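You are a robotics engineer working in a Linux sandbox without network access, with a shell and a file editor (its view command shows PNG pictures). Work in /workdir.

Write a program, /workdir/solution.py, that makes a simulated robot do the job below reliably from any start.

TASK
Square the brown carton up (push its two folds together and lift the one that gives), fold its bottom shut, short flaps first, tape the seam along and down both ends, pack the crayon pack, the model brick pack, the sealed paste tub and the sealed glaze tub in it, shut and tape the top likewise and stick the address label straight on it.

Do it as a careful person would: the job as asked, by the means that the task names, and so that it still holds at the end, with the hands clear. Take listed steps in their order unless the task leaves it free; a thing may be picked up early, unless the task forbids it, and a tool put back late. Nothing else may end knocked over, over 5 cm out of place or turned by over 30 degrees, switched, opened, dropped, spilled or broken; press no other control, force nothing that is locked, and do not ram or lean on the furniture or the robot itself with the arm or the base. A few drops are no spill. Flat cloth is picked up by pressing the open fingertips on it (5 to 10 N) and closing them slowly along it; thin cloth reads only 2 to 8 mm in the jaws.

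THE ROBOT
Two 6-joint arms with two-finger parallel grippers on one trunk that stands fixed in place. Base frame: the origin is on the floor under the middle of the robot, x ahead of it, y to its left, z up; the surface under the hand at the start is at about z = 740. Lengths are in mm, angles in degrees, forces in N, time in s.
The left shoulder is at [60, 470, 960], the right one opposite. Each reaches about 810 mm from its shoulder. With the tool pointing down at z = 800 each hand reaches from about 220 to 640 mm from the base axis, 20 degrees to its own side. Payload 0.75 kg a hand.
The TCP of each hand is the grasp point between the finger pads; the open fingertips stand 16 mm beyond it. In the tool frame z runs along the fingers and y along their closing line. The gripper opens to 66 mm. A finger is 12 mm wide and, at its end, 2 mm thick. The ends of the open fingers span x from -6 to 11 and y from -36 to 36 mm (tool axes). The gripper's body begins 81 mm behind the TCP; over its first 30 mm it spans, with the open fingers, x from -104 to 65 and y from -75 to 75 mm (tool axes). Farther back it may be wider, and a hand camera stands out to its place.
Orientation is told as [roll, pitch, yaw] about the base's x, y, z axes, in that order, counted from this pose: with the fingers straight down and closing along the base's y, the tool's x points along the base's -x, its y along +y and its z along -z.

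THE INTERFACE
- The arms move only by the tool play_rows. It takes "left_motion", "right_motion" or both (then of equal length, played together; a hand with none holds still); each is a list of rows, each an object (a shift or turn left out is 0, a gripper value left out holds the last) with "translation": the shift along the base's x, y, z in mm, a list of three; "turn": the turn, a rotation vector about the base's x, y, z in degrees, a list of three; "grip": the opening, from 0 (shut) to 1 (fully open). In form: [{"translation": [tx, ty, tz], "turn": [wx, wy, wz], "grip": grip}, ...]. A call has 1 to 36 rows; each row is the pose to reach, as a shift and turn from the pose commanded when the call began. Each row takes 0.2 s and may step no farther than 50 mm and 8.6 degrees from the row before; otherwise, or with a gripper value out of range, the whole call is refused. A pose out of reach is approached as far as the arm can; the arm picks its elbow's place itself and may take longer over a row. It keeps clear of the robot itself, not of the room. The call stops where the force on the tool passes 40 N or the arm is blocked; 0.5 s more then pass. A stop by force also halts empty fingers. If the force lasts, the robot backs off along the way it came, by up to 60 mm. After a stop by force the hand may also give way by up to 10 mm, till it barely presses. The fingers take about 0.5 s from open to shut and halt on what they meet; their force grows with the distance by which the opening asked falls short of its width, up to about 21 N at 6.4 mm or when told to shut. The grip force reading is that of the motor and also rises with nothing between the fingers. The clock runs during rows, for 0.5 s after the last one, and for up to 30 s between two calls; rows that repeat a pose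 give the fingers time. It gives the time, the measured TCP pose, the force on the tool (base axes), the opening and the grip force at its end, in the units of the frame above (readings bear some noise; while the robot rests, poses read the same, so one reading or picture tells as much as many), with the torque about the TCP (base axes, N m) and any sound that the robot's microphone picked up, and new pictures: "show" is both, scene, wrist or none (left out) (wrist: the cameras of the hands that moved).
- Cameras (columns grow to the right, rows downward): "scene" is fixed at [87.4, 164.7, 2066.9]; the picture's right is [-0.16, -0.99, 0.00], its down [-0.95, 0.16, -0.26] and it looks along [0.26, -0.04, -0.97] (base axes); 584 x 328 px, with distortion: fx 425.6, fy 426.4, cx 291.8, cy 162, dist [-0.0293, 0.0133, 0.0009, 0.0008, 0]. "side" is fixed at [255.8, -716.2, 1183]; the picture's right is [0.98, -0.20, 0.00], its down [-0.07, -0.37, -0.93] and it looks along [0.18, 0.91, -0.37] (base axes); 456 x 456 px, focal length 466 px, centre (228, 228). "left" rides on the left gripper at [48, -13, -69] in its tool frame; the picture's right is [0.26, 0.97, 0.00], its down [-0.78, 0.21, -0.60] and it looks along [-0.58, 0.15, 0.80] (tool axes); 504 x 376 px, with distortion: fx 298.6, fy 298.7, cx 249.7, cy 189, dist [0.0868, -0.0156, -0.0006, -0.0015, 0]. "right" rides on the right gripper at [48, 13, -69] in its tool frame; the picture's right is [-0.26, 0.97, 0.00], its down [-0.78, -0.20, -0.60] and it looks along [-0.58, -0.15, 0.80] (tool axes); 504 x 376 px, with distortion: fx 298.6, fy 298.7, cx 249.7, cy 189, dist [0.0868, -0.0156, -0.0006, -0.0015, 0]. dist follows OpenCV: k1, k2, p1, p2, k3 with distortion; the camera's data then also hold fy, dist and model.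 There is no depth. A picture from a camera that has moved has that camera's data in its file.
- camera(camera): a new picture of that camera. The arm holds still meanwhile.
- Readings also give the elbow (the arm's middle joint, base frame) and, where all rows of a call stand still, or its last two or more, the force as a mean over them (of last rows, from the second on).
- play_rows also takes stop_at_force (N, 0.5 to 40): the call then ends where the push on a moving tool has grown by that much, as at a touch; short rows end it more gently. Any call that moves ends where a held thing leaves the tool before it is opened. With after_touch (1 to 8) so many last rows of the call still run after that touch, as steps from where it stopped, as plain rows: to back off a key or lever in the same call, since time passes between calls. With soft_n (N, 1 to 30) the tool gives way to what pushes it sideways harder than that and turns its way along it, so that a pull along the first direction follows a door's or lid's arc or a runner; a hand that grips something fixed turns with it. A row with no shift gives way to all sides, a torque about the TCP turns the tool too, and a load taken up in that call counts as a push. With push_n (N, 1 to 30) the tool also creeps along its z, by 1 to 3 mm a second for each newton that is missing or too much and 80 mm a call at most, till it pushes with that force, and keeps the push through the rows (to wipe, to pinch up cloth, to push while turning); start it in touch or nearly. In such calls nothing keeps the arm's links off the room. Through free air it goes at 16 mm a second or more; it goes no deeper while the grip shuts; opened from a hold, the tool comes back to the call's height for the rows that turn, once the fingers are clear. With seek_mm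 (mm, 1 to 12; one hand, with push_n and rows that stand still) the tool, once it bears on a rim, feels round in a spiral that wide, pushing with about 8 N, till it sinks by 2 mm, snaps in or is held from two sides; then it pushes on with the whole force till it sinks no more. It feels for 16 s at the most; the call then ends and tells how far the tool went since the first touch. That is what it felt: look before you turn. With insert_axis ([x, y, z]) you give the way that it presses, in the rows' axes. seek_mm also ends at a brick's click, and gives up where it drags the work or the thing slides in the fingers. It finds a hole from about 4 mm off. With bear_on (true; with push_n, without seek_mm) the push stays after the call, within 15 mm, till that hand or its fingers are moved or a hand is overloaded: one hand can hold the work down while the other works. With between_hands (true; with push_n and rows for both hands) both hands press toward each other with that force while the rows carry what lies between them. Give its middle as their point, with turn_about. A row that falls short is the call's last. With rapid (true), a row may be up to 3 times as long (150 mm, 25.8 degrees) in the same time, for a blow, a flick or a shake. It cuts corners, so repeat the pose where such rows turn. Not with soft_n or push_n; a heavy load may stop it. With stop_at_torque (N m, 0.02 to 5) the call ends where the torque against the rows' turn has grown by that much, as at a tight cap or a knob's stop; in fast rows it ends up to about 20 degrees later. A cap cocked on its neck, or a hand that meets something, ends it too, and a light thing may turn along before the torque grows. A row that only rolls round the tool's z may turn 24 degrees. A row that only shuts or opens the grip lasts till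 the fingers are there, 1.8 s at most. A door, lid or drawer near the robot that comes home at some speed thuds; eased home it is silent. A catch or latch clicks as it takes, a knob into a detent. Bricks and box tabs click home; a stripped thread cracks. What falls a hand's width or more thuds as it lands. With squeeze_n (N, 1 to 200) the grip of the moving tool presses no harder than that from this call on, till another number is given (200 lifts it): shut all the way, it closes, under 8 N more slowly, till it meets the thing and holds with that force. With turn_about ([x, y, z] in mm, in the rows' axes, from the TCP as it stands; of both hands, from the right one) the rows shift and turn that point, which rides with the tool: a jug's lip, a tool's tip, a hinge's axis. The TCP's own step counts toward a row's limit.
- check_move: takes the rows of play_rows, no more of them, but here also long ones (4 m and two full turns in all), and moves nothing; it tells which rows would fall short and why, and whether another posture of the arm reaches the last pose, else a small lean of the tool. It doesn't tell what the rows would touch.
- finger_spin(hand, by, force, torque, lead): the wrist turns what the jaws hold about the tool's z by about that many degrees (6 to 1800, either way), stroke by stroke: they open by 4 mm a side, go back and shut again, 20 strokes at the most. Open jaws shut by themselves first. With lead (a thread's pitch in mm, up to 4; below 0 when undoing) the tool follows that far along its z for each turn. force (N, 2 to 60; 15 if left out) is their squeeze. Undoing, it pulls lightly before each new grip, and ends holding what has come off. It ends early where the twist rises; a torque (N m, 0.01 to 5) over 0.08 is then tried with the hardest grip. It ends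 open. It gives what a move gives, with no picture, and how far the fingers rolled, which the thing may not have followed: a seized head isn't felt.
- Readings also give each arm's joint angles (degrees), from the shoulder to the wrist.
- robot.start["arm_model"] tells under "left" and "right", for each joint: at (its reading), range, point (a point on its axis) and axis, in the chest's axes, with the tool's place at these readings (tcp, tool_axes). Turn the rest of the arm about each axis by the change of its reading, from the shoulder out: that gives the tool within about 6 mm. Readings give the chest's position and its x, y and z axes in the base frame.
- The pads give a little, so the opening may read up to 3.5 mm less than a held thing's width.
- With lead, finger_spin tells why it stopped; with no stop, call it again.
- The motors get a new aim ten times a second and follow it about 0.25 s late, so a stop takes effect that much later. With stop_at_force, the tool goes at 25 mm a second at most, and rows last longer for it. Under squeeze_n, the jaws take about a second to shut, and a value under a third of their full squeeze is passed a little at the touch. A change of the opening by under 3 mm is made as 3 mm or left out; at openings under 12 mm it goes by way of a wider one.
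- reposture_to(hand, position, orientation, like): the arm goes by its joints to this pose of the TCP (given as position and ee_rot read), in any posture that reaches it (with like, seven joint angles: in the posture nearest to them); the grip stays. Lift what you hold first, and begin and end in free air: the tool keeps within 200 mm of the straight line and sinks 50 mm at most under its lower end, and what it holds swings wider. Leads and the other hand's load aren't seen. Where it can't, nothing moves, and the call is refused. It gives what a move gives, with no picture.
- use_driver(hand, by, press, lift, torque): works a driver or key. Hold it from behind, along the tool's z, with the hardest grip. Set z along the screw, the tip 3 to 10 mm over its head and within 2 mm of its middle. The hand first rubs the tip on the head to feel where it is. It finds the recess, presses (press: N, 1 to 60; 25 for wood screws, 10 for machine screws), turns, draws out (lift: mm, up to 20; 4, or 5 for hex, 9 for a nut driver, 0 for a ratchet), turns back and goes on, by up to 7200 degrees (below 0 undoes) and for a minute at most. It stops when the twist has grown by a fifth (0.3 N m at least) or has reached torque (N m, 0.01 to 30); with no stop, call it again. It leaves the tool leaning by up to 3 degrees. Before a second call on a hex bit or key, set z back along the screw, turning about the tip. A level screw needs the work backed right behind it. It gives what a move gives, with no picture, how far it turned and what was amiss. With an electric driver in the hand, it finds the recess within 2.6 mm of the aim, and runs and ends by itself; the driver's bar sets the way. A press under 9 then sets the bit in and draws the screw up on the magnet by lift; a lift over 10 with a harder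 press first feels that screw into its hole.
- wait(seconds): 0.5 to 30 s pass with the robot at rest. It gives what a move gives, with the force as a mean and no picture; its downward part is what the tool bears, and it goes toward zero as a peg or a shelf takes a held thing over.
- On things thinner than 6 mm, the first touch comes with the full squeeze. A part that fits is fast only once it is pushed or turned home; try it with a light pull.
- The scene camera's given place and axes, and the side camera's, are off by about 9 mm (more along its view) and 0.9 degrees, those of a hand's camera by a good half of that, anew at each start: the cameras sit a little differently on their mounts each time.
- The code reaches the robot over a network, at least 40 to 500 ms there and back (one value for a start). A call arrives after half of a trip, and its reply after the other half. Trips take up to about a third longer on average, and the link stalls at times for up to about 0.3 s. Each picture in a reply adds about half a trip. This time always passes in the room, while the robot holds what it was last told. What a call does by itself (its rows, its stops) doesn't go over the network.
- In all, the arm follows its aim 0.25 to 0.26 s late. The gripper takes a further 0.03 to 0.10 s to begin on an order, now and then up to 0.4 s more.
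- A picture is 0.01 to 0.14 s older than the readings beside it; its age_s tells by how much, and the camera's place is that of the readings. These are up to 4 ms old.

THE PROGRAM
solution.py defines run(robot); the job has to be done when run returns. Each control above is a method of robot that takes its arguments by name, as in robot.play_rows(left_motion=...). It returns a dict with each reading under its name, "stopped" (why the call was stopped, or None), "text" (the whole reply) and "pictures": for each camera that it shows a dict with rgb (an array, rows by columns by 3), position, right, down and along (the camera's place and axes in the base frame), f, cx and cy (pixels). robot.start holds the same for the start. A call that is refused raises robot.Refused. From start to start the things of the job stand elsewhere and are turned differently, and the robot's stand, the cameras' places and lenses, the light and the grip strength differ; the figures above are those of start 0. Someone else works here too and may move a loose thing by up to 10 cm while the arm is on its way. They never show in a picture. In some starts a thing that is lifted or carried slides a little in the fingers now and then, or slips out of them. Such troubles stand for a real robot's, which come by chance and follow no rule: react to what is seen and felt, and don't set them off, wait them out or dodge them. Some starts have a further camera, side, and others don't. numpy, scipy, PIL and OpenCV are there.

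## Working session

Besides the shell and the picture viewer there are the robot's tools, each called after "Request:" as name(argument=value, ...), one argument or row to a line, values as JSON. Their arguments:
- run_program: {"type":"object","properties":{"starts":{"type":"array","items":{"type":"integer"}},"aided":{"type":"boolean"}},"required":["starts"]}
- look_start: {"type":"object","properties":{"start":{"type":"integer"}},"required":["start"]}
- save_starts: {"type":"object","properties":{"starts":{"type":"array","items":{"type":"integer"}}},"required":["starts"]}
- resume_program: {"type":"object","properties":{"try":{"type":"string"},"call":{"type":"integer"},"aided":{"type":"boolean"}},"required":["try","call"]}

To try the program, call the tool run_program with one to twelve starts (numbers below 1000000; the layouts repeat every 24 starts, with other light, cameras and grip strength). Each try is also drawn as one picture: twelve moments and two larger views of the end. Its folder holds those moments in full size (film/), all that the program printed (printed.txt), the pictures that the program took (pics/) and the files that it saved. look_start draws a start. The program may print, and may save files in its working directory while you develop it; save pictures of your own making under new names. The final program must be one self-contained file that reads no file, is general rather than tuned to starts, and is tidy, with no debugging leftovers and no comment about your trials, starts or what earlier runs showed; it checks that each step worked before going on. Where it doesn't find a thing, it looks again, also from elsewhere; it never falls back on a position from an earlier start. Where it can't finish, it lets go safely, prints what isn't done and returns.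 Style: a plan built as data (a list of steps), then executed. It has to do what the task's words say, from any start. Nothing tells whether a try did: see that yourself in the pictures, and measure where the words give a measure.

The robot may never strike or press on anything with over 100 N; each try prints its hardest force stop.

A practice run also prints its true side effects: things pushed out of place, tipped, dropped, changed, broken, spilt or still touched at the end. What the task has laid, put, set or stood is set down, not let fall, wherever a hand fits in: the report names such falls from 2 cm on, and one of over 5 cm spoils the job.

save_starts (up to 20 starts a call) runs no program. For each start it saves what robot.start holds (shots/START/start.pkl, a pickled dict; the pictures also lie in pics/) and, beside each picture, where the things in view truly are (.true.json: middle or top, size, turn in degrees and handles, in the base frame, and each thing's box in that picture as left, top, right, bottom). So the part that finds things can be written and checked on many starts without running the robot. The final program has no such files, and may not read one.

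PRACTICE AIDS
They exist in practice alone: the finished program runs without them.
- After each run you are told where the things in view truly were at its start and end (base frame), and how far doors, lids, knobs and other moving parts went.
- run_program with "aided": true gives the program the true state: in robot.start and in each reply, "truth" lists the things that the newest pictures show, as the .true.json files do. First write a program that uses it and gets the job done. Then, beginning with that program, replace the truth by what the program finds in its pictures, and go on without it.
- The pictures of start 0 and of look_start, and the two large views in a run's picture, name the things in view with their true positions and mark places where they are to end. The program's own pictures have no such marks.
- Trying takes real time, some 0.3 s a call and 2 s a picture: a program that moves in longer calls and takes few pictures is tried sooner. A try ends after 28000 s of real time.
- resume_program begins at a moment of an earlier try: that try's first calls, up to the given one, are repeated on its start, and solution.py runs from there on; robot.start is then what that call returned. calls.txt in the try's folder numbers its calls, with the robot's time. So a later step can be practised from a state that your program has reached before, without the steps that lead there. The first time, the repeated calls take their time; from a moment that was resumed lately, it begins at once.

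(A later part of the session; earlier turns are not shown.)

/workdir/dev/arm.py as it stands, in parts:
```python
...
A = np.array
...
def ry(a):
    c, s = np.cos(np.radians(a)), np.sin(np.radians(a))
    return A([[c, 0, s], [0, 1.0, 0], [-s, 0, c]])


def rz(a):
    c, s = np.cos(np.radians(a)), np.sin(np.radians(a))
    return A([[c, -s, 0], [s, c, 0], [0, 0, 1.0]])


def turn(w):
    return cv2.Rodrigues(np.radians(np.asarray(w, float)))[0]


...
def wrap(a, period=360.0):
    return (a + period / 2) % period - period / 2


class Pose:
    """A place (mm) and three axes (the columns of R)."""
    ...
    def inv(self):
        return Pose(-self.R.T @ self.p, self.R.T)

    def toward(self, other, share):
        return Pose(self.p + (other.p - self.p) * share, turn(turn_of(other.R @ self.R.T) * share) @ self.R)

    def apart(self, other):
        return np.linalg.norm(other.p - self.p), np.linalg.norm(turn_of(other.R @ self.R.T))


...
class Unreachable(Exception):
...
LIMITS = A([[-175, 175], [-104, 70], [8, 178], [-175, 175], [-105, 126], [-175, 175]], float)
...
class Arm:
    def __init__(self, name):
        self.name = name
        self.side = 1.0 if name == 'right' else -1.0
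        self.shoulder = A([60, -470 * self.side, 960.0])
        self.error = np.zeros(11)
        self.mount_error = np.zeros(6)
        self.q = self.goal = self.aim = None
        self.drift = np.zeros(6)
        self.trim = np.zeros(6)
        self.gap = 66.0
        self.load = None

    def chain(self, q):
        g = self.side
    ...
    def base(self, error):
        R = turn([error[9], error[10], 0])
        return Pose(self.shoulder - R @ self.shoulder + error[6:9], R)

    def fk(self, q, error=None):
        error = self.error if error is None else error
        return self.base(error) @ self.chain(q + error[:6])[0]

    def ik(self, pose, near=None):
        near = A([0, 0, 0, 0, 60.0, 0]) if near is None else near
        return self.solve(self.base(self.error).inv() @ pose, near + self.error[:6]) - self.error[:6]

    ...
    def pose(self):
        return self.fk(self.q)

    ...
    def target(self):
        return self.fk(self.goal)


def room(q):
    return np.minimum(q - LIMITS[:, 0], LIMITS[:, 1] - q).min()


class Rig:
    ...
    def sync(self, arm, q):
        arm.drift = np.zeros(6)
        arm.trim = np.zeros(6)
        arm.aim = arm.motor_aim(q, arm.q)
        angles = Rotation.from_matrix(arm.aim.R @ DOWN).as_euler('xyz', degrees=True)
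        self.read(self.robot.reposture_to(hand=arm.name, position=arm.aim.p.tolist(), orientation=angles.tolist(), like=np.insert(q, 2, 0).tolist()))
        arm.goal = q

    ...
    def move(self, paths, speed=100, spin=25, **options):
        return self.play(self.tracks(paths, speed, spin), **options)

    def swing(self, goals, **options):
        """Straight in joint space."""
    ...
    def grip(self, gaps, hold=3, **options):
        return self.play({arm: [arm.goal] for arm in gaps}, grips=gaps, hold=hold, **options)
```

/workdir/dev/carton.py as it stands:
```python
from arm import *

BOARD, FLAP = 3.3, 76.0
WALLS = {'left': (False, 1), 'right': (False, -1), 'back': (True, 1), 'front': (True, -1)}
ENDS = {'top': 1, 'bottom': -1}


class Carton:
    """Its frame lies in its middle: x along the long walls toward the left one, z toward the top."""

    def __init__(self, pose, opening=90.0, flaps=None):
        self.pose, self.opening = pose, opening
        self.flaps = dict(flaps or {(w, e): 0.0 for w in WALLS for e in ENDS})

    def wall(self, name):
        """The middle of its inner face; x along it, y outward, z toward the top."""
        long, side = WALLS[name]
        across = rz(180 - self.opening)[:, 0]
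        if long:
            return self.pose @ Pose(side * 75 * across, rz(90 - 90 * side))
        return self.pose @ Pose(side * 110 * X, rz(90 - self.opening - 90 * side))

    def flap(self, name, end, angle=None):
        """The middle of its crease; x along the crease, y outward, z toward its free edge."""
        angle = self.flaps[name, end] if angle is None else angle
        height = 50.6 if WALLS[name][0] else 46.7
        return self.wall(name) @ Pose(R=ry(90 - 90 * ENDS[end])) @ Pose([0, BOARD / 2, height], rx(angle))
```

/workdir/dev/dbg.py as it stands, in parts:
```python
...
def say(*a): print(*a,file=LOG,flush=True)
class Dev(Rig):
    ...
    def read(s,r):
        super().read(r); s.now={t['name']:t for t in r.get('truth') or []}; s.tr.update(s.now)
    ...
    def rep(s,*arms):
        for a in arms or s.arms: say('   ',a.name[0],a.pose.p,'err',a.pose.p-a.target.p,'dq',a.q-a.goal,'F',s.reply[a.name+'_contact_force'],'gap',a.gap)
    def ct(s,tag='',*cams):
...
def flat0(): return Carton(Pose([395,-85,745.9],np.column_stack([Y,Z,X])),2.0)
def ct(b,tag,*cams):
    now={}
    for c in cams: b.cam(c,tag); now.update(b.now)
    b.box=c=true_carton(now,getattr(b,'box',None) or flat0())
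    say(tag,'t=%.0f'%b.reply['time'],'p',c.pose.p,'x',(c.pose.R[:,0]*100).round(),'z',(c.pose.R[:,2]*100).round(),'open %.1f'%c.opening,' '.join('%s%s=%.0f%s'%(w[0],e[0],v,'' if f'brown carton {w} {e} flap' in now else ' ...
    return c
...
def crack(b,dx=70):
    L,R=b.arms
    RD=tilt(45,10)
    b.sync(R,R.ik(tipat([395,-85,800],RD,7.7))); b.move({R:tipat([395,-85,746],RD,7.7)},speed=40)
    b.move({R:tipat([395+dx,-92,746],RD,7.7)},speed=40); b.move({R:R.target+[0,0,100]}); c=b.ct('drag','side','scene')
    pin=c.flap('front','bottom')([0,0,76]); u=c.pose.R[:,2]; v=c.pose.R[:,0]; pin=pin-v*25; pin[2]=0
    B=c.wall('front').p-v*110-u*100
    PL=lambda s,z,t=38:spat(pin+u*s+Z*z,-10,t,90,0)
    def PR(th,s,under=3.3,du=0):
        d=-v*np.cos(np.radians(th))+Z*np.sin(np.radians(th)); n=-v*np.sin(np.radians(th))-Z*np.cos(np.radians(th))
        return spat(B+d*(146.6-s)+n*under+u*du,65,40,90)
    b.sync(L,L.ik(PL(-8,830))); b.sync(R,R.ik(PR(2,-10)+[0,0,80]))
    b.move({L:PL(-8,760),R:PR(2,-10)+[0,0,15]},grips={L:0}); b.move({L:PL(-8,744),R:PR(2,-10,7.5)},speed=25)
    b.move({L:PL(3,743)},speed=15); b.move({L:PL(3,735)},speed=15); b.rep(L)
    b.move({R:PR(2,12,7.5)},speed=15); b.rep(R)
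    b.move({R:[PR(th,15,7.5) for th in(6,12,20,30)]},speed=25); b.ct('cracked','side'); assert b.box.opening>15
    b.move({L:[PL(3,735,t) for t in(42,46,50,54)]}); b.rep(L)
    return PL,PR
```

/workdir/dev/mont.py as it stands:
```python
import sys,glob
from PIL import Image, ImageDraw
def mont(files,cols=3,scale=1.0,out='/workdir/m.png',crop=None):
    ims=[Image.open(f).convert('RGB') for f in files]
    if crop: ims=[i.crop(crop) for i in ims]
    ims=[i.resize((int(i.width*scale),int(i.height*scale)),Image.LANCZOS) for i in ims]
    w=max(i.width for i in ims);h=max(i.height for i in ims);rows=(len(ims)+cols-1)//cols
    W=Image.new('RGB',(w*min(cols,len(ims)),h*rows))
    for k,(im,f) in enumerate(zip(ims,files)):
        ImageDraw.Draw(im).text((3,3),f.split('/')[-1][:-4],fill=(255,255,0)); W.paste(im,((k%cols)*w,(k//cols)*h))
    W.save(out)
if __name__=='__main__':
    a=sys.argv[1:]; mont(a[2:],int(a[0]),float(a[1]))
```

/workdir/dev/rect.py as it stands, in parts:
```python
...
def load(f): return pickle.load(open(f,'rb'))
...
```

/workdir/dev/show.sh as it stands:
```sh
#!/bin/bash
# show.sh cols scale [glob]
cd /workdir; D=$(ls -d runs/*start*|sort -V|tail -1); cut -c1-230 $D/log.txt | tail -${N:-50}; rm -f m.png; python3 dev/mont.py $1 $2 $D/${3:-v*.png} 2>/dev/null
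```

View /workdir/start0/pics/000_scene.png

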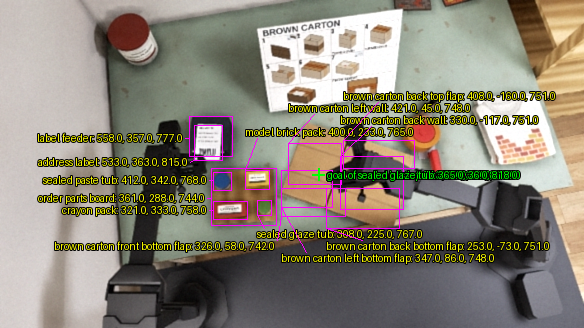

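```bash
cd /workdir; cat dev/lay.py; python3 - <<'E'
import json
t=json.load(open('shots/22/pics/000_scene.true.json'))
for x in (t if isinstance(t,list) else t.get('things',t)):
    print({k:v for k,v in x.items() if k!='box'})
E
ls runs | tail -5; ls runs/024*/ | head -30
```

```text
import json,glob,numpy as np,cv2
def truth(s):
    T={}
    for f in sorted(glob.glob(f'/workdir/shots/{s}/pics/*.true.json')):
        d=json.load(open(f))
        for t in (d if isinstance(d,list) else d.get('things',d)): T[t['name']]=t
    return T
def rect(c,size,yaw):
    a=np.radians(yaw);u=np.array([np.cos(a),np.sin(a)]);v=np.array([-u[1],u[0]])
    return np.array([np.array(c[:2])+u*size[0]/2*i+v*size[1]/2*j for i,j in((1,1),(1,-1),(-1,-1),(-1,1))])
if __name__=='__main__':
    W=np.full((6*230,4*340,3),255,np.uint8); names=set()
    for s in range(24):
        T=truth(s); im=np.full((230,340,3),255,np.uint8); k=.28
        P=lambda p:np.int32(np.c_[170-np.atleast_2d(p)[:,1]*k,230-(np.atleast_2d(p)[:,0]-50)*k])
        for n,t in T.items():
            names.add(n)
            if n=='brown carton inside':
                a=np.radians(t['yaw']);u=np.array([np.cos(a),np.sin(a)]);v=np.array([-u[1],u[0]])
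                c=np.array(t['top'][:2])+u*75+v*45
                cv2.polylines(im,[P(rect(c,(370,253),t['yaw']))],True,(0,100,180),1)
            elif 'size' in t and 'centre' in t and 'brown' not in n:
                cv2.polylines(im,[P(rect(t['centre'],t['size'],t['yaw']))],True,(0,0,255) if 'gun' in n else (0,0,0),1)
        for y in(470,-470): cv2.circle(im,tuple(P([60,y])[0]),4,(255,0,0),-1)
        cv2.putText(im,str(s),(3,15),0,.5,(0,0,0)); cv2.rectangle(im,(0,0),(339,229),(200,200,200))
        W[s//4*230:s//4*230+230,s%4*340:s%4*340+340]=im
        g=T.get('red tape gun'); i=T.get('brown carton inside'); lf=[t for n,t in T.items() if 'leaf' in n or 'guide' in n or 'card' in n or 'sheet' in n]
        print(s,i and (i['top'][:2],i['yaw']),g and (g['centre'][:2],g['yaw']),[(t['centre'][:2],t['yaw']) for t in lf])
    print(names); cv2.imwrite('/workdir/m.png',W)
{'name': 'crayon pack', 'centre': [305.0, 290.0, 758.0], 'size': [100.0, 46.0, 20.0], 'yaw': -90.0, 'tilt': 0, 'foot_top_z': [748.0, 768.0]}
{'name': 'brown carton inside', 'top': [350.0, -10.0, 818.0], 'size': [208.0, 138.0], 'yaw': -90.0}
{'name': 'model brick pack', 'centre': [395.0, 200.0, 765.0], 'size': [72.0, 46.0, 34.0], 'yaw': -90.0, 'tilt': 0, 'foot_top_z': [748.0, 782.0]}
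{'name': 'sealed paste tub', 'centre': [395.0, 310.0, 768.0], 'size': [52.0, 52.0, 40.0], 'yaw': -90.0, 'tilt': 0, 'foot_top_z': [748.0, 788.0]}
{'name': 'sealed glaze tub', 'centre': [305.0, 182.0, 767.0], 'size': [42.0, 42.0, 38.0], 'yaw': -90.0, 'tilt': 0, 'foot_top_z': [748.0, 786.0]}
{'name': 'address label', 'centre': [529.0, 245.0, 815.0], 'size': [76.0, 114.0, 0.0], 'yaw': -90.0, 'tilt': 0, 'foot_top_z': [814.0, 816.0]}
{'name': 'label feeder', 'centre': [555.0, 245.0, 777.0], 'size': [120.0, 118.0, 75.0], 'yaw': -90.0, 'tilt': 0, 'foot_top_z': [740.0, 815.0]}
{'name': 'brown carton left bottom flap', 'centre': [310.0, 25.0, 748.0], 'handles': [[280.0, 1.0, 749.0]], 'moves': 'turns', 'axis': [0.0, -1.0, 0.03], 'pivot': [348.0, 25.0, 748.0], 'now': 0.0, 'shut_open': [90.0, 0.0]}
{'name': 'brown carton front bottom flap', 'centre': [306.0, -10.0, 742.0], 'handles': [[276.0, 26.0, 742.0]], 'moves': 'turns', 'axis': [0.0, 1.0, 0.0], 'pivot': [344.0, -10.0, 742.0], 'now': 0.0, 'shut_open': [90.0, 0.0]}
{'name': 'brown carton left wall', 'centre': [395.0, 25.0, 748.0], 'moves': 'turns', 'axis': [-1.0, 0.0, 0.0], 'pivot': [395.0, -50.0, 749.0], 'now': 2.0, 'shut_open': [90.0, 0.0]}
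{'name': 'order parts board', 'centre': [350.0, 250.0, 744.0], 'size': [200.0, 170.0, 8.0], 'yaw': -90.0, 'tilt': 0, 'foot_top_z': [740.0, 748.0]}
{'name': 'brown carton back wall', 'centre': [395.0, -160.0, 751.0], 'moves': 'turns', 'axis': [-1.0, 0.0, 0.0], 'pivot': [395.0, -270.0, 749.0], 'now': 178.0, 'shut_open': [90.0, 0.0]}
{'name': 'brown carton back bottom flap', 'centre': [306.0, -160.0, 751.0], 'handles': [[276.0, -195.0, 751.0]], 'moves': 'turns', 'axis': [0.0, -1.0, 0.0], 'pivot': [344.0, -160.0, 751.0], 'now': 0.0, 'shut_open': [90.0, 0.0]}
{'name': 'brown carton left top flap', 'centre': [480.0, 25.0, 748.0], 'handles': [[510.0, 25.0, 748.0]], 'moves': 'turns', 'axis': [0.0, 1.0, -0.03], 'pivot': [442.0, 25.0, 748.0], 'now': 0.0, 'shut_open': [90.0, 0.0]}
{'name': 'brown carton front top flap', 'centre': [484.0, -10.0, 742.0], 'handles': [[514.0, -10.0, 742.0]], 'moves': 'turns', 'axis': [0.0, -1.0, 0.0], 'pivot': [446.0, -10.0, 742.0], 'now': 0.0, 'shut_open': [90.0, 0.0]}
{'name': 'brown carton right bottom flap', 'centre': [310.0, -195.0, 744.0], 'handles': [[280.0, -171.0, 744.0]], 'moves': 'turns', 'axis': [0.0, 1.0, -0.03], 'pivot': [348.0, -195.0, 744.0], 'now': -0.0, 'shut_open': [90.0, 0.0]}
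020_start22
021_start22
022_start22
023_start22
024_start22
calls.txt
film
film.png
log.txt
pics
printed.txt
solution.py
v01_drag_side.png
v02_drag_scene.png
v03_cracked_side.png
v04_to90_0_side.png
v05_back76_side.png
v06_back62_side.png
v07_back48_side.png
v08_back34_side.png
v09_back20_side.png
v10_to90_20_side.png
v11_back76_side.png
v12_back62_side.png
v13_back48_side.png
v14_back34_side.png
v15_back20_side.png
v16_to135_0_side.png
v17_back121_side.png
v18_back107_side.png
v19_back93_side.png
v20_back79_side.png
v21_back65_side.png
v22_back51_side.png
v23_back37_side.png
```

```bash
cd /workdir; cat > dev/world.py <<'E'
from carton import *

FINGER = A([(14.5, -.5, 6, 1.6, 1.5), (11, -1.2, 6.3, 2.6, 2.3), (6, -2.3, 6.6, 4, 3.2), (0, -3.5, 7, 5.5, 4.2), (-9, -5.3, 7.5, 7.8, 5.5),
            (-20, -7.5, 8.3, 10.5, 7), (-33, -7, 7, 13, 10), (-49, -6, 6, 15, 13), (-67, -5, 5, 16, 15)])
BODY = A([(0, y, -96, 17) for y in range(-60, 61, 20)] + [(50, y, -82, 18) for y in (-8, 8)]
         + [(35, 0, -108, 22), (-45, 0, -112, 27), (-82, 0, -112, 28), (0, 0, -125, 36), (0, 0, -160, 36), (0, 0, -200, 42)], float)


def finger_balls(gap):
    return A([(x, side * (gap / 2 + y), z, r) for z, *xs, y, r in FINGER for x in xs for side in (-1, 1)])


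def balls(arm, q, gap, fingers=True):
    """The arm, its hand and what that holds, as balls: middles and radii."""
    tool, elbow, wrist, _ = arm.chain(q + arm.error[:6])
    hand = np.vstack([BODY] + [finger_balls(gap)] * fingers + [arm.carried] * fingers)
    links = [elbow + (end - elbow) * k for end, ks in ((wrist, (0, .17, .34, .5, .67, .84)), (arm.shoulder, (.2, .4, .6, .8))) for k in ks]
    return arm.base(arm.error)(np.vstack([tool(hand[:, :3]), links])), np.r_[hand[:, 3], [36] * len(links)]


class Block:
    def __init__(self, pose, size):
        self.pose, self.size = pose, A(size, float)


def blocks_of(carton):
    found = {}
    for name, (long, _) in WALLS.items():
        found[name] = Block(carton.wall(name) @ Pose([0, BOARD / 2, 0]), [226.6 if long else 156.6, BOARD, 101.2 if long else 93.4])
        for end in ENDS:
            found[name, end] = Block(carton.flap(name, end) @ Pose([0, 0, FLAP / 2]), [213.2 if long else 143.2, BOARD, FLAP])
    return found


class Space:
    """What one arm has to keep clear of."""

    def __init__(self, arm, blocks, other=None, gap=None):
        self.arm, self.gap = arm, arm.gap if gap is None else gap
        self.names = list(blocks) + ['other arm']
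        self.middles = A([b.pose.p for b in blocks.values()])
        self.axes = A([b.pose.R for b in blocks.values()])
        self.halves = A([b.size / 2 for b in blocks.values()])
        self.other = other

    def distances(self, q, fingers=True):
        points, radii = balls(self.arm, q, self.gap, fingers)
        over = np.abs((points - self.middles[:, None]) @ self.axes) - self.halves[:, None]
        found = (np.linalg.norm(np.maximum(over, 0), axis=2) + np.minimum(over.max(2), 0) - radii).min(1)
        if self.other is None:
            return found
        return np.r_[found, (np.linalg.norm(points[:, None] - self.other[0], axis=2) - self.other[1] - radii[:, None]).min()]

    def clearance(self, q, fingers=True):
        return self.distances(q, fingers).min()

    def free(self, a, b, need):
        """Whether the straight way in joint space keeps the clearance that need asks for."""
        reach = np.abs(b - a) @ [12, 12, 9, 4, 4.5, 2]
        done = 0.0
        while done < 1:
            q = a + (b - a) * done
            spare = self.clearance(q) - need(q)
            if spare < 0:
                return False
            done += max(spare, 6) / max(reach, 1)
        return True

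    def route(self, start, goal, margin=25):
        """Joint angles to pass through, found by growing a tree from either end."""
        weight = A([3, 3, 2, .7, 1, .5])
        ends = [(q, self.clearance(q) - 1.5, self.arm.fk(q).p) for q in (start, goal)]

        def need(q):
            p = self.arm.fk(q).p
            return min([margin] + [c + .12 * np.linalg.norm(p - at) for _, c, at in ends])

        if self.free(start, goal, need):
            return [goal]
        chance = np.random.default_rng(0)
        trees = [[(start, None)], [(goal, None)]]
        for i in range(1500):
            aim = np.clip(start + (goal - start) * chance.random() + chance.normal(size=6) * (15 + i / 8) * A([.6, .6, .6, 1, 1, 1]), *(LIMITS + [4, -4]).T)
            tips = []
            for tree in trees:
                near = min(tree, key=lambda node: np.linalg.norm((node[0] - aim) * weight))
                for share in (1, .4, .15):
                    q = near[0] + (aim - near[0]) * share
                    if self.free(near[0], q, need):
                        tree.append((q, near))
                        tips += [tree[-1]] * (share == 1)
                        break
            if len(tips) == 2:
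                way = branch(tips[0])[::-1] + branch(tips[1])[1:]
                short = [0]
                while short[-1] < len(way) - 1:
                    short.append(next(k for k in range(len(way) - 1, short[-1], -1) if k == short[-1] + 1 or self.free(way[short[-1]], way[k], need)))
                return [way[k] for k in short[1:]]
        raise Unreachable(f'no free way for the {self.arm.name} arm')


def branch(node):
    return [node[0]] + branch(node[1]) if node else []
E
python3 - <<'E'
import re
s=open('/workdir/dev/arm.py').read()
s=s.replace("        self.load = None\n","        self.load = None\n        self.carried = np.zeros((0, 4))\n")
open('/workdir/dev/arm.py','w').write(s)
E
cat >> dev/dbg.py <<'E'
from world import *
def fixed22():
    B=lambda c,s,yaw=0:Block(Pose(c,rz(yaw)),s)
    return dict(table=B([600,0,640],[1600,2000,200]),bench=B([-120,0,735],[600,2000,200]),board=B([350,250,764],[170,200,48]),feeder=B([553,245,778],[126,120,78]),
      gun=B([421,-395,769],[307,125,58]),leaflet=B([755,-85,873],[193,420,265]))
def space(b,arm,gap=None,skip=(),box=None,other=True):
    bl=dict(getattr(b,'fixed',None) or fixed22()); box=box or getattr(b,'box',None)
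    if box: bl.update(blocks_of(box))
    o=b.L if arm is b.R else b.R
    return Space(arm,{k:v for k,v in bl.items() if k not in skip},balls(o,o.goal,o.gap) if other else None,gap)
def follow(arm,path,near):
    qs=[arm.ik(path[0],near)]
    for p,n in zip(path,path[1:]):
        m=int(max(A(p.apart(n))/[15,4]))+1
        for k in range(1,m+1): qs.append(arm.ik(p.toward(n,k/m),qs[-1]))
    qs=A(qs)
    if min(room(q) for q in qs)<0 or (len(qs)>1 and np.abs(np.diff(qs,axis=0)).max()>25): raise Unreachable(str(qs[[0,-1]].round()))
    return qs
def postures(arm,path):
    out=[]; q=arm.ik(path[0]); 
    for near in(q,A([*q[:3],wrap(q[3]+180),-q[4],wrap(q[5]+180)])):
        try: out.append(follow(arm,path,near))
        except Unreachable as e: pass
    return out
def travel(b,arm,path,gap=None,**k):
    """to the first pose of path, in a posture that can follow it"""
    if isinstance(path,Pose): path=[path]
    c=postures(arm,path)
    if not c: raise Unreachable('no posture '+str([arm.ik(p).round() for p in path]))
    qs=max(c,key=lambda qs:min(min(room(q) for q in qs),20)*10-np.abs(qs[0]-arm.goal).sum()*.1)
    sp=space(b,arm,**k); way=sp.route(arm.goal,qs[0])
    d=sp.distances(qs[0]); say('  travel',arm.name[0],len(way),qs[0].round(),qs[-1].round(),'clear %.0f'%d.min(),sp.names[d.argmin()])
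    for q in way: b.sync(arm,q)
    if gap is not None: b.grip({arm:gap},hold=0)
def check(b,arm,path,gap,tag='',**k):
    try: c=postures(arm,path)
    except Unreachable: c=[]
    sp=space(b,arm,gap,**k)
    for qs in c:
        d=A([sp.distances(q,False) for q in qs]).min(0); f=A([sp.distances(q) for q in qs]).min(0)
        print(tag,qs[0].round(),qs[-1].round(),'room %.0f'%min(room(q) for q in qs),'J5 %.0f'%np.abs(qs[:,4]).min(),'body %.0f'%d.min(),sp.names[d.argmin()],'fing',{sp.names[i]:int(f[i]) for i in np.argsort(f)[:3]})
    if not c: print(tag,'none')
Dev.travel=travel; Dev.space=space; Dev.check=check
class Fake:
    def __init__(s,start=22): s.start=pickle.load(open(f'/workdir/shots/{start}/start.pkl','rb'))
E
cd tmp; cat > t1.py <<'E'
import sys; sys.path.insert(0,'/workdir/dev')
from dbg import *
import time
b=Dev(Fake()); L,R=b.arms
st=b.robot.start
ims=[]
for c in('side','scene'):
    p=st['pictures'][c]; im=cv2.resize(p['rgb'][:,:,::-1],None,fx=2,fy=2,interpolation=cv2.INTER_CUBIC).copy()
    Rc=np.column_stack([p['right'],p['down'],p['along']])
    for a in b.arms:
        P,r=balls(a,a.q,a.gap); Q=(P-p['position'])@Rc
        for (x,y,z),rr in zip(Q,r):
            if z>50: cv2.circle(im,(int(2*(p['cx']+p['f']*x/z)),int(2*(p['cy']+p['f']*y/z))),int(2*p['f']*rr/z),(0,255,0),1)
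    ims.append(im)
W=np.zeros((912,912+1168,3),np.uint8); W[:ims[0].shape[0],:ims[0].shape[1]]=ims[0][:912,:912]; h,w=ims[1].shape[:2]; W[:min(h,912),912:912+min(w,1168)]=ims[1][:912,:1168]
cv2.imwrite('/workdir/m.png',W)
b.box=flat0(); sp=b.space(R); t=time.time(); 
for i in range(100): sp.clearance(R.q)
print((time.time()-t)*10,'ms')
E
python3 t1.py
```

```text
0.32673120498657227 ms
```

View /workdir/m.png

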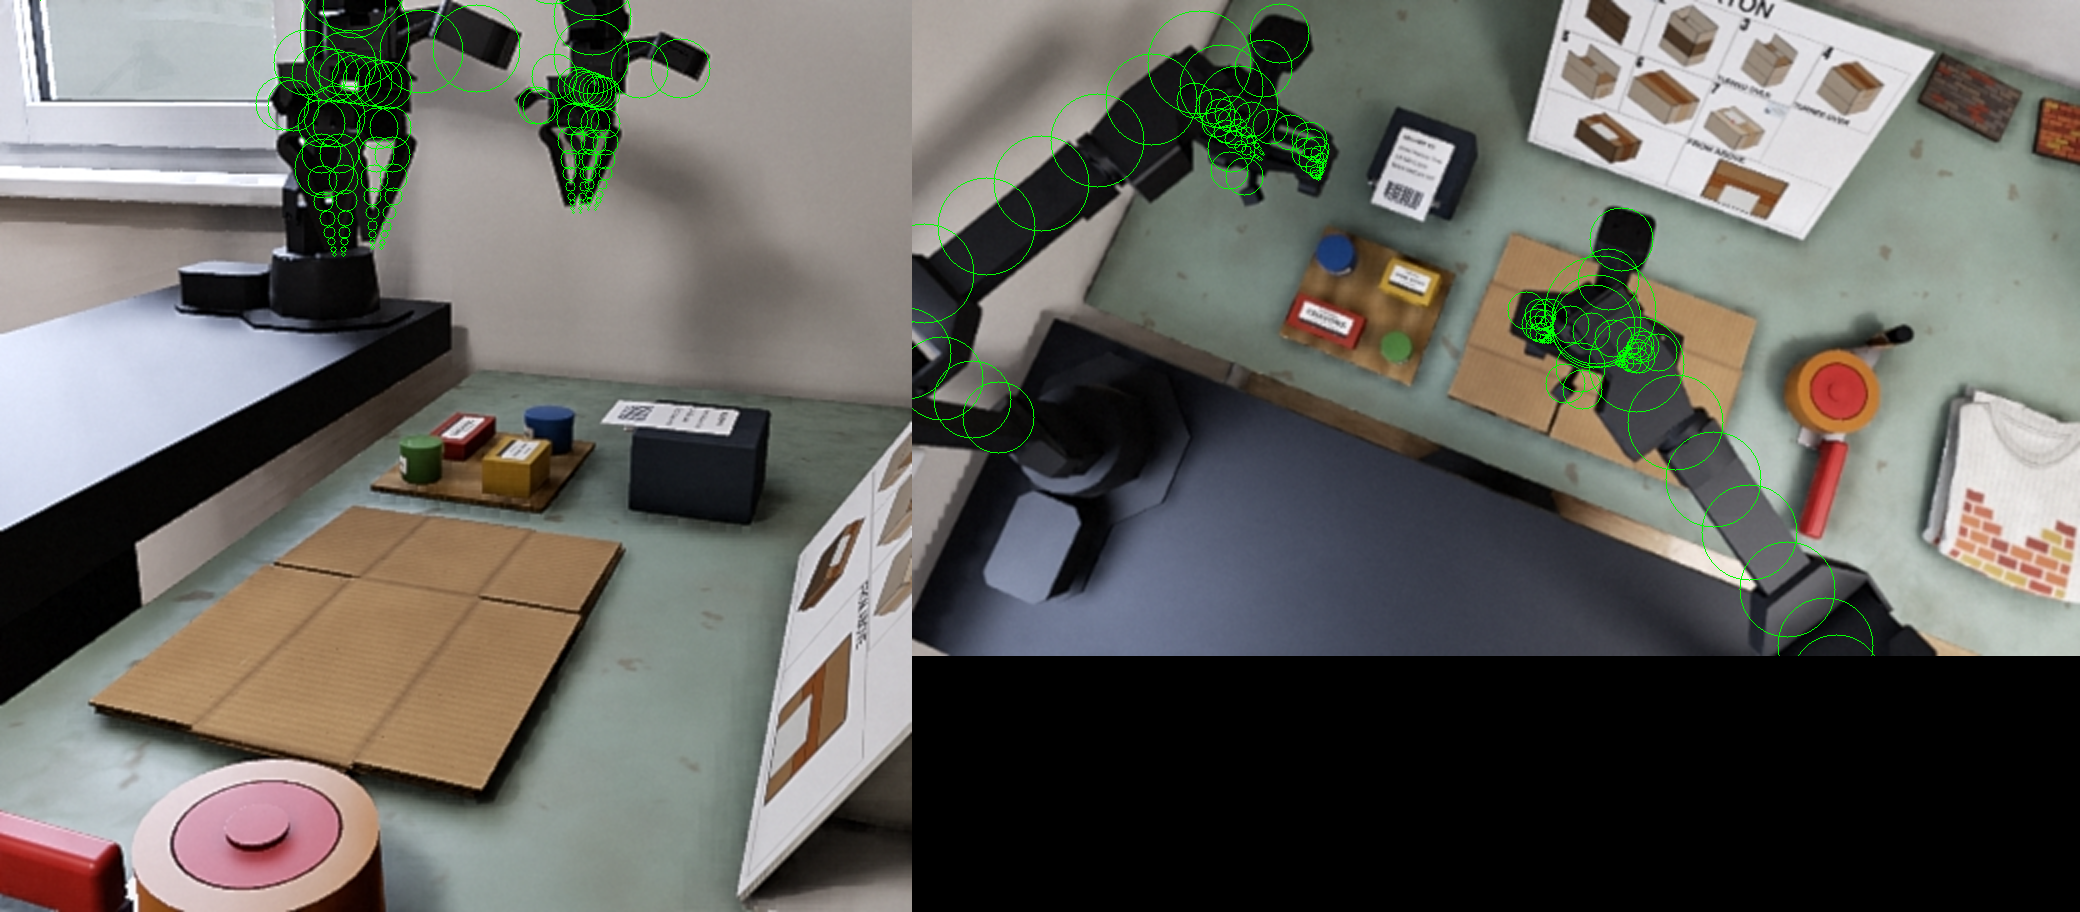

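```bash
cd /workdir; sed -i 's/(-33, -7, 7, 13, 10), (-49, -6, 6, 15, 13), (-67, -5, 5, 16, 15)/(-33, -8, 9, 13, 10), (-49, -9, 9, 15, 13), (-67, -10, 10, 16, 15)/' dev/world.py
sed -i 's/leaflet=B(\[755,-85,873\],\[193,420,265\])/leaflet=Block(Pose([752,-85,868],ry(36)),[12,420,320])/; s/for t in(42,46,50,54)/for t in(42,46)/' dev/dbg.py
cat >> dev/dbg.py <<'E'
def lying(x,y,th):
    c=Carton(Pose([0,0,0],np.column_stack([Y,Z,X])),th); c.pose=c.pose+(A([x,y,743.3])-c.wall('front').p); return c
def pinch(c,w,e,along,deep,lean,roll=0):
    """tool pose for a pinch on a flap; the tool leans in the flap's plane"""
    F=c.flap(w,e); return F@Pose([along,0,76-deep],ry(180+lean)@rz(roll))
E
cd tmp; cat > t1.py <<'E'
import sys; sys.path.insert(0,'/workdir/dev')
from dbg import *
b=Dev(Fake()); L,R=b.arms
c=b.box=lying(460,-15,38); print(c.flap('back','bottom').p,c.flap('back','bottom').R)
piv=c.flap('front','top')([0,1.65,76])
for lean in(20,35,50):
  for roll in(0,180):
    G=pinch(c,'back','bottom',-25,15,lean,roll); 
    def rot(a,P): return Pose(piv)@Pose(R=ry(a))@Pose(-piv)@P
    for a0 in(20,30):
        start=Pose(G.p,rot(a0,G).R)+[0,0,15]
        path=[start@Pose([0,0,-50]),start,rot(a0,G)]
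        b.check(R,path[:2],60,f'{lean} {roll} {a0} in',other=False)
        end=Pose([520,-60,740+253-15],rot(90,G).R)
        b.check(R,[rot(a0,G),end],3,'    up',other=False,skip=list(blocks_of(c)))
print(G.R)
E
python3 t1.py
```

```text
[ 409.4 -133.2  837.3] [[-0.  0. -1.]
 [-1.  0.  0.]
 [ 0.  1.  0.]]
20 0 20 in [  75.   23.  136. -113.   60. -100.] [  68.   28.  129. -120.   57.  -99.] room 42 J5 57 body 4 bench fing {'bench': 3, ('back', 'bottom'): 9, ('right', 'bottom'): 50}
20 0 20 in [ 75.  23. 136.  67. -61.  80.] [ 68.  28. 129.  60. -58.  81.] room 42 J5 58 body 4 bench fing {'bench': 3, ('back', 'bottom'): 9, ('right', 'bottom'): 50}
    up none
20 0 30 in [  72.   16.  135. -108.   46. -107.] [  66.   23.  129. -115.   44. -104.] room 43 J5 44 body 22 bench fing {('back', 'bottom'): 8, 'bench': 22, 'back': 45}
20 0 30 in [ 72.  16. 135.  72. -47.  73.] [ 66.  23. 129.  65. -45.  76.] room 43 J5 45 body 22 bench fing {('back', 'bottom'): 8, 'bench': 22, 'back': 45}
    up none
20 180 20 in [  75.   23.  136. -113.   60.   80.] [  68.   28.  129. -120.   57.   81.] room 42 J5 57 body 4 bench fing {'bench': 3, ('back', 'bottom'): 9, 'back': 50}
20 180 20 in [  75.   23.  136.   67.  -61. -100.] [ 68.  28. 129.  60. -58. -99.] room 42 J5 58 body 4 bench fing {'bench': 3, ('back', 'bottom'): 9, 'back': 50}
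    up [  60.   19.  125. -120.   47.   70.] [ 35.  56.  18.  20.  94. -48.] room 10 J5 20 body 106 bench fing {'bench': 105, 'table': 130, 'gun': 178}
20 180 30 in [  72.   16.  135. -108.   46.   73.] [  66.   23.  129. -115.   44.   76.] room 43 J5 44 body 22 bench fing {('back', 'bottom'): 8, 'bench': 22, 'back': 44}
20 180 30 in [  72.   16.  135.   72.  -47. -107.] [  66.   23.  129.   65.  -45. -104.] room 43 J5 45 body 22 bench fing {('back', 'bottom'): 8, 'bench': 22, 'back': 44}
    up [  54.   14.  118. -104.   29.   50.] [ 35.  56.  18.  20.  94. -48.] room 10 J5 20 body 112 bench fing {'bench': 112, 'table': 179, 'gun': 202}
35 0 20 in [  65.   22.  145. -144.   62.  -82.] [  60.   28.  136. -149.   59.  -83.] room 26 J5 59 body 11 ('back', 'bottom') fing {('back', 'bottom'): 9, ('right', 'bottom'): 17, 'bench': 18}
35 0 20 in [ 65.  22. 145.  36. -63.  98.] [ 60.  28. 136.  31. -60.  97.] room 33 J5 60 body 11 ('back', 'bottom') fing {('back', 'bottom'): 9, ('right', 'bottom'): 17, 'bench': 18}
    up none
35 0 30 in [  62.   14.  144. -146.   47.  -80.] [  58.   23.  135. -150.   45.  -79.] room 25 J5 45 body 15 ('back', 'bottom') fing {('back', 'bottom'): 8, ('right', 'bottom'): 21, 'bench': 25}
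35 0 30 in [ 62.  14. 144.  34. -48. 100.] [ 58.  23. 135.  30. -46. 101.] room 34 J5 46 body 15 ('back', 'bottom') fing {('back', 'bottom'): 8, ('right', 'bottom'): 21, 'bench': 25}
    up none
35 180 20 in [ 65.  22. 145.  36. -63. -82.] [ 60.  28. 136.  31. -60. -83.] room 33 J5 60 body 13 ('back', 'bottom') fing {('back', 'bottom'): 9, 'bench': 18, ('right', 'bottom'): 36}
35 180 20 in [  65.   22.  145. -144.   62.   98.] [  60.   28.  136. -149.   59.   97.] room 26 J5 59 body 13 ('back', 'bottom') fing {('back', 'bottom'): 9, 'bench': 18, ('right', 'bottom'): 36}
    up none
35 180 30 in [ 62.  14. 144.  34. -48. -80.] [ 58.  23. 135.  30. -46. -79.] room 34 J5 46 body 16 ('back', 'bottom') fing {('back', 'bottom'): 8, 'bench': 25, ('right', 'bottom'): 40}
35 180 30 in [  62.   14.  144. -146.   47.  100.] [  58.   23.  135. -150.   45.  101.] room 25 J5 45 body 16 ('back', 'bottom') fing {('back', 'bottom'): 8, 'bench': 25, ('right', 'bottom'): 40}
    up none
50 0 20 in [ 50.  25. 149.   3. -72. 109.] [ 50.  30. 138.   3. -66. 109.] room 29 J5 66 body -10 ('back', 'bottom') fing {('back', 'bottom'): -10, ('right', 'bottom'): -5, 'bench': 31}
    up [ 43.  19. 133. 173.  49. -67.] [ 28.  37.  64.  54.  61. 104.] room 2 J5 22 body 113 bench fing {'bench': 112, 'gun': 117, 'table': 120}
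50 0 30 in [ 47.  19. 148.  -3. -58. 118.] [ 48.  25. 138.  -2. -55. 118.] room 30 J5 55 body -9 ('back', 'bottom') fing {('back', 'bottom'): -8, ('right', 'bottom'): -3, 'bench': 41}
    up [ 38.  14. 125. 156.  32. -45.] [ 28.  37.  64.  54.  61. 104.] room 19 J5 23 body 129 bench fing {'bench': 128, 'gun': 144, 'table': 165}
50 180 20 in [ 50.  25. 149.   3. -72. -71.] [ 50.  30. 138.   3. -66. -71.] room 29 J5 66 body -7 ('back', 'bottom') fing {('back', 'bottom'): -7, ('right', 'bottom'): 16, 'bench': 31}
    up [ 43.  19. 133.  -7. -50. -67.] [  28.   37.   64. -126.  -62.  104.] room 33 J5 24 body 113 bench fing {'bench': 112, 'table': 120, 'gun': 132}
50 180 30 in [ 47.  19. 148.  -3. -58. -62.] [ 48.  25. 138.  -2. -55. -62.] room 30 J5 55 body -4 ('back', 'bottom') fing {('back', 'bottom'): -4, ('right', 'bottom'): 19, 'bench': 41}
    up [ 38.  14. 125. -24. -34. -45.] [  28.   37.   64. -126.  -62.  104.] room 33 J5 24 body 129 bench fing {'bench': 128, 'table': 165, 'gun': 176}
[[ 0.8  0.   0.6]
 [-0.6 -0.   0.8]
 [ 0.  -1.   0. ]]
```

```bash
cd /workdir; cat >> dev/dbg.py <<'E'
def corners(c):
    return np.vstack([B.pose(A([[i,j,k] for i in(-.5,.5) for j in(-.5,.5) for k in(-.5,.5)])*B.size) for B in blocks_of(c).values()])
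def standup(b,spot=(520,-50)):
    L,R=b.arms; c=b.box
    piv=c.flap('front','top')([0,1.65,76]); ax=c.pose.R[:,0]
    G=pinch(c,'back','bottom',-25,15,35,0)
    def rot(a,P): return Pose(piv)@Pose(R=turn(ax*a))@Pose(-piv)@P
    start=Pose(G.p,rot(28,G).R)+[0,0,15]
    path=[start@Pose([0,0,-50]),start]+[Pose(rot(a,G).p,rot(28,G).R)+[0,0,15*(1-a/28)] for a in(7,14,21,28)]
    b.travel(R,path,gap=60); b.move({R:path[1:2]},speed=50); b.move({R:path[2:]},speed=60,grips={R:30}); b.ct('hooked','side')
    b.grip({R:0},hold=4); c=b.ct('pinched','side','scene'); b.rep(R)
    held=R.pose.inv()@c.pose
    up=Pose([spot[0],spot[1],740+126.6],np.column_stack([Y,X,-Z])); up=up+(A([*spot,0])-Carton(up,c.opening).wall('back').p)*[1,1,0]
    end=up@held.inv()
    b.move({R:R.target+[0,0,40]})
    q1=R.ik(end+[0,0,50],A([0,0,0,R.goal[3],60,R.goal[5]])); say(R.goal,q1)
    for u in np.linspace(0,1,6):
        P=corners(Carton(R.fk(R.goal+(q1-R.goal)*u)@held,c.opening)); say('   ',P.min(0),P.max(0))
    b.swing({R:q1}); b.rep(R); c=b.ct('hung','side','scene')
    held=R.target.inv()@c.pose
    b.move({R:up@held.inv()},speed=40); b.rep(R); b.ct('stood','side','scene')
E
cat > solution.py <<'E'
import sys; sys.path.insert(0,'/workdir/dev')
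from dbg import *
def run(robot):
    b=Dev(robot); L,R=b.arms
    PL,PR=crack(b)
    b.move({R:[PR(th,20,5) for th in range(40,111,10)]},speed=60); b.ct('top','side'); b.rep()
    b.move({R:[PR(th,20,5) for th in range(100,29,-10)]},speed=60); b.ct('back','side')
    b.move({R:[R.target+[-40,-30,-5],R.target+[-60,-60,100]],L:[L.target+[0,0,12],L.target+[-60,0,60],L.target+[-60,60,160]]},speed=60); b.ct('rest','side','scene')
    standup(b)
E
```

```text
(no output)
```

Request:
run_program(
  starts=[22],
  aided=true,
)

```text
start 22: the program crashed; ended at 48 s after 33 calls; force stops 0; side effects: carton back bottom is still touched; picture: runs/025_start22/film.png
truly, at the start (base frame, mm): crayon pack middle [305.0, 290.0, 758.0], turned -90.0 degrees; brown carton inside top [350.0, -10.0, 818.0], turned -90.0 degrees; model brick pack middle [395.0, 200.0, 765.0], turned -90.0 degrees; sealed paste tub middle [395.0, 310.0, 768.0], turned -90.0 degrees; sealed glaze tub middle [305.0, 182.0, 767.0], turned -90.0 degrees; address label middle [529.0, 245.0, 815.0], turned -90.0 degrees; label feeder middle [555.0, 245.0, 777.0], turned -90.0 degrees; brown carton left bottom flap middle [310.0, 25.0, 748.0], turned to 0.0 degrees (shut 90.0, open 0.0); brown carton front bottom flap middle [306.0, -10.0, 742.0], turned to 0.0 degrees (shut 90.0, open 0.0); brown carton left wall middle [395.0, 25.0, 748.0], turned to 2.0 degrees (shut 90.0, open 0.0); order parts board middle [350.0, 250.0, 744.0], turned -90.0 degrees; brown carton back wall middle [395.0, -160.0, 751.0], turned to 178.0 degrees (shut 90.0, open 0.0); brown carton back bottom flap middle [306.0, -160.0, 751.0], turned to 0.0 degrees (shut 90.0, open 0.0); brown carton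 left top flap middle [480.0, 25.0, 748.0], turned to 0.0 degrees (shut 90.0, open 0.0); brown carton front top flap middle [484.0, -10.0, 742.0], turned to 0.0 degrees (shut 90.0, open 0.0); brown carton right bottom flap middle [310.0, -195.0, 744.0], turned to -0.0 degrees (shut 90.0, open 0.0)
truly, at the end (base frame, mm): brown carton middle [461.0, -16.0, 814.0], turned -84.0 degrees; crayon pack middle [305.0, 290.0, 758.0], turned -90.0 degrees; brown carton inside top [460.0, -17.0, 903.0], turned -84.0 degrees; model brick pack middle [395.0, 200.0, 765.0], turned -90.0 degrees; sealed paste tub middle [395.0, 310.0, 768.0], turned -90.0 degrees; sealed glaze tub middle [305.0, 182.0, 767.0], turned -90.0 degrees; address label middle [529.0, 245.0, 815.0], turned -90.0 degrees; brown carton back bottom flap middle [452.0, -111.0, 964.0], turned to -0.4 degrees (shut 90.0, open 0.0); brown carton front bottom flap middle [384.0, -24.0, 857.0], turned to -0.3 degrees (shut 90.0, open 0.0); brown carton right bottom flap middle [433.0, -177.0, 907.0], turned to 1.3 degrees (shut 90.0, open 0.0); brown carton back wall middle [530.0, -102.0, 920.0], turned to 127.9 degrees (shut 90.0, open 0.0); brown carton left bottom flap middle [411.0, 44.0, 910.0], turned to 0.2 degrees (shut 90.0, open 0.0); brown carton right wall middle [507.0, -170.0, 865.0], turned to 52.1 degrees (shut 90.0, open 0.0); brown carton left wall middle [485.0, 52.0, 870.0], turned to 52.1 degrees (shut 90.0, open 0.0); brown carton back top flap middle [607.0, -94.0, 878.0], turned to 0.0 degrees (shut 90.0, open 0.0); brown carton right top flap middle [581.0, -162.0, 824.0], turned to -0.0 degrees (shut 90.0, open 0.0)
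truly, parts that move: brown carton left bottom flap turns from 90 (shut) to 0 (open) degrees: 0 at the start, 0 to 0.2 on the way, 0.2 at the end; brown carton front bottom flap turns from 90 (shut) to 0 (open) degrees: 0 at the start, -0.3 to 0.1 on the way, -0.3 at the end; brown carton left wall turns from 90 (shut) to 0 (open) degrees: 2 at the start, 2 to 99.5 on the way, 52.1 at the end; brown carton back wall turns from 90 (shut) to 0 (open) degrees: 178 at the start, 80.5 to 178 on the way, 127.9 at the end; brown carton back bottom flap turns from 90 (shut) to 0 (open) degrees: 0 at the start, -2.6 to 0 on the way, -0.4 at the end; brown carton left top flap turns from 90 (shut) to 0 (open) degrees: 0 at the start, 0 to 0 on the way, 0 at the end; brown carton front top flap turns from 90 (shut) to 0 (open) degrees: 0 at the start, 0 to 0.2 on the way, 0.2 at the end; brown carton right bottom flap turns from 90 (shut) to 0 (open) degrees: -0 at the start, -0 to 6.1 on the way, 1.3 at the end
Traceback (most recent call last):
  File "solution.py", line 9, in run
    standup(b)
    ~~~~~~~^^^
  File "/workdir/dev/dbg.py", line 156, in standup
    q1=R.ik(end+[0,0,50],A([0,0,0,R.goal[3],60,R.goal[5]])); say(R.goal,q1)
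  File "/workdir/dev/arm.py", line 137, in ik
    return self.solve(self.base(self.error).inv() @ pose, near + self.error[:6]) - self.error[:6]
           ~~~~~~~~~~^^^^^^^^^^^^^^^^^^^^^^^^^^^^^^^^^^^^^^^^^^^^^^^^^^^^^^^^^^^
  File "/workdir/dev/arm.py", line 115, in solve
    raise Unreachable(self.name)
arm.Unreachable: right
```

```bash
cd /workdir; bash dev/show.sh 4 0.8 'v*side.png'
```

```text
drag t=8 p [453.5 -84.2 746.3] x [ -8. 100.   0.] z [100.   8.  -0.] open 2.0 lt=0 lb=0? rt=-0 rb=-0 bt=0 bb=0 ft=0 fb=0 rms 0.3
    l [319.1 -49.2 755.6] err [ 1.  -3.3  6.3] dq [ 0.  -0.4 -0.3 -0.1  0.1  0.1] F [-2.2, 5.6, 6.6] gap 0.0
    r [ 383.9 -260.1  774.5] err [  6.4 -12.9  -1.4] dq [-2.1 -0.  -0.  -1.  -0.5  0.2] F [-4.4, -9.4, 4.5] gap 66.0
cracked t=24 p [458.4 -71.7 777.9] x [ -9. 100.   0.] z [100.   9.   0.] open 27.0 lt=0? lb=0 rt=-0 rb=3 bt=0 bb=-1 ft=0? fb=-0 rms 0.3
    l [321.  -46.1 754.3] err [ 4.7 -0.6  6.2] dq [-0.4 -0.6 -0.1 -0.2  0.  -0.1] F [0.7, -0.5, 6.0] gap 0.0
top t=29 p [450.3  18.5 817.6] x [ -7. 100.  -0.] z [100.   7.   0.] open 99.5 lt=0? lb=0 rt=-0 rb=6 bt=0 bb=-1 ft=0? fb=0 rms 0.3
    l [318.7 -47.2 754.2] err [ 2.4 -1.6  6.1] dq [-0.1 -0.5  0.  -0.5  0.1 -0.2] F [0.0, -0.5, 7.3] gap 0.0
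    r [366.  -77.6 898.8] err [ 2.7 -3.1 -0.8] dq [-0.5 -0.   0.1  0.2  0.1 -0.6] F [-3.9, -7.4, 2.6] gap 66.0
back t=33 p [455.4 -51.9 791.1] x [ -7. 100.   0.] z [100.   7.  -0.] open 39.0 lt=0? lb=0 rt=-0 rb=1 bt=0? bb=-1 ft=0? fb=-0 rms 0.3
rest t=36 p [455.6 -52.1 790.8] x [ -7. 100.   0.] z [100.   7.  -0.] open 38.9 lt=0? lb=0 rt=-0? rb=1 bt=0? bb=-1 ft=0 fb=-0 rms 0.2
  travel r 2 [ 61.  15. 143.  28. -47. 101.] [ 47.  14. 122.  17. -23. 101.] clear 26 ('back', 'bottom')
hooked t=45 p [502.2 -47.5 835.4] x [-11.  99.   0.] z [ 92.  11. -37.] open 41.9 lt=0? lb=0 rt=-0 rb=1 bt=0 bb=-1 ft=0? fb=-0 rms 0.3
pinched t=47 p [503.1 -48.  841. ] x [-11.  99.   1.] z [ 90.  10. -42.] open 42.0 lt=0? lb=0 rt=-0 rb=1 bt=0 bb=-3 ft=0? fb=-0 rms 0.3
    r [420.9 -88.4 941.6] err [-0.6 -0.3  0.7] dq [ 0.1 -0.2  0.1  0.5 -0.1 -1. ] F [0.7, 1.7, -0.9] gap 2.3
```

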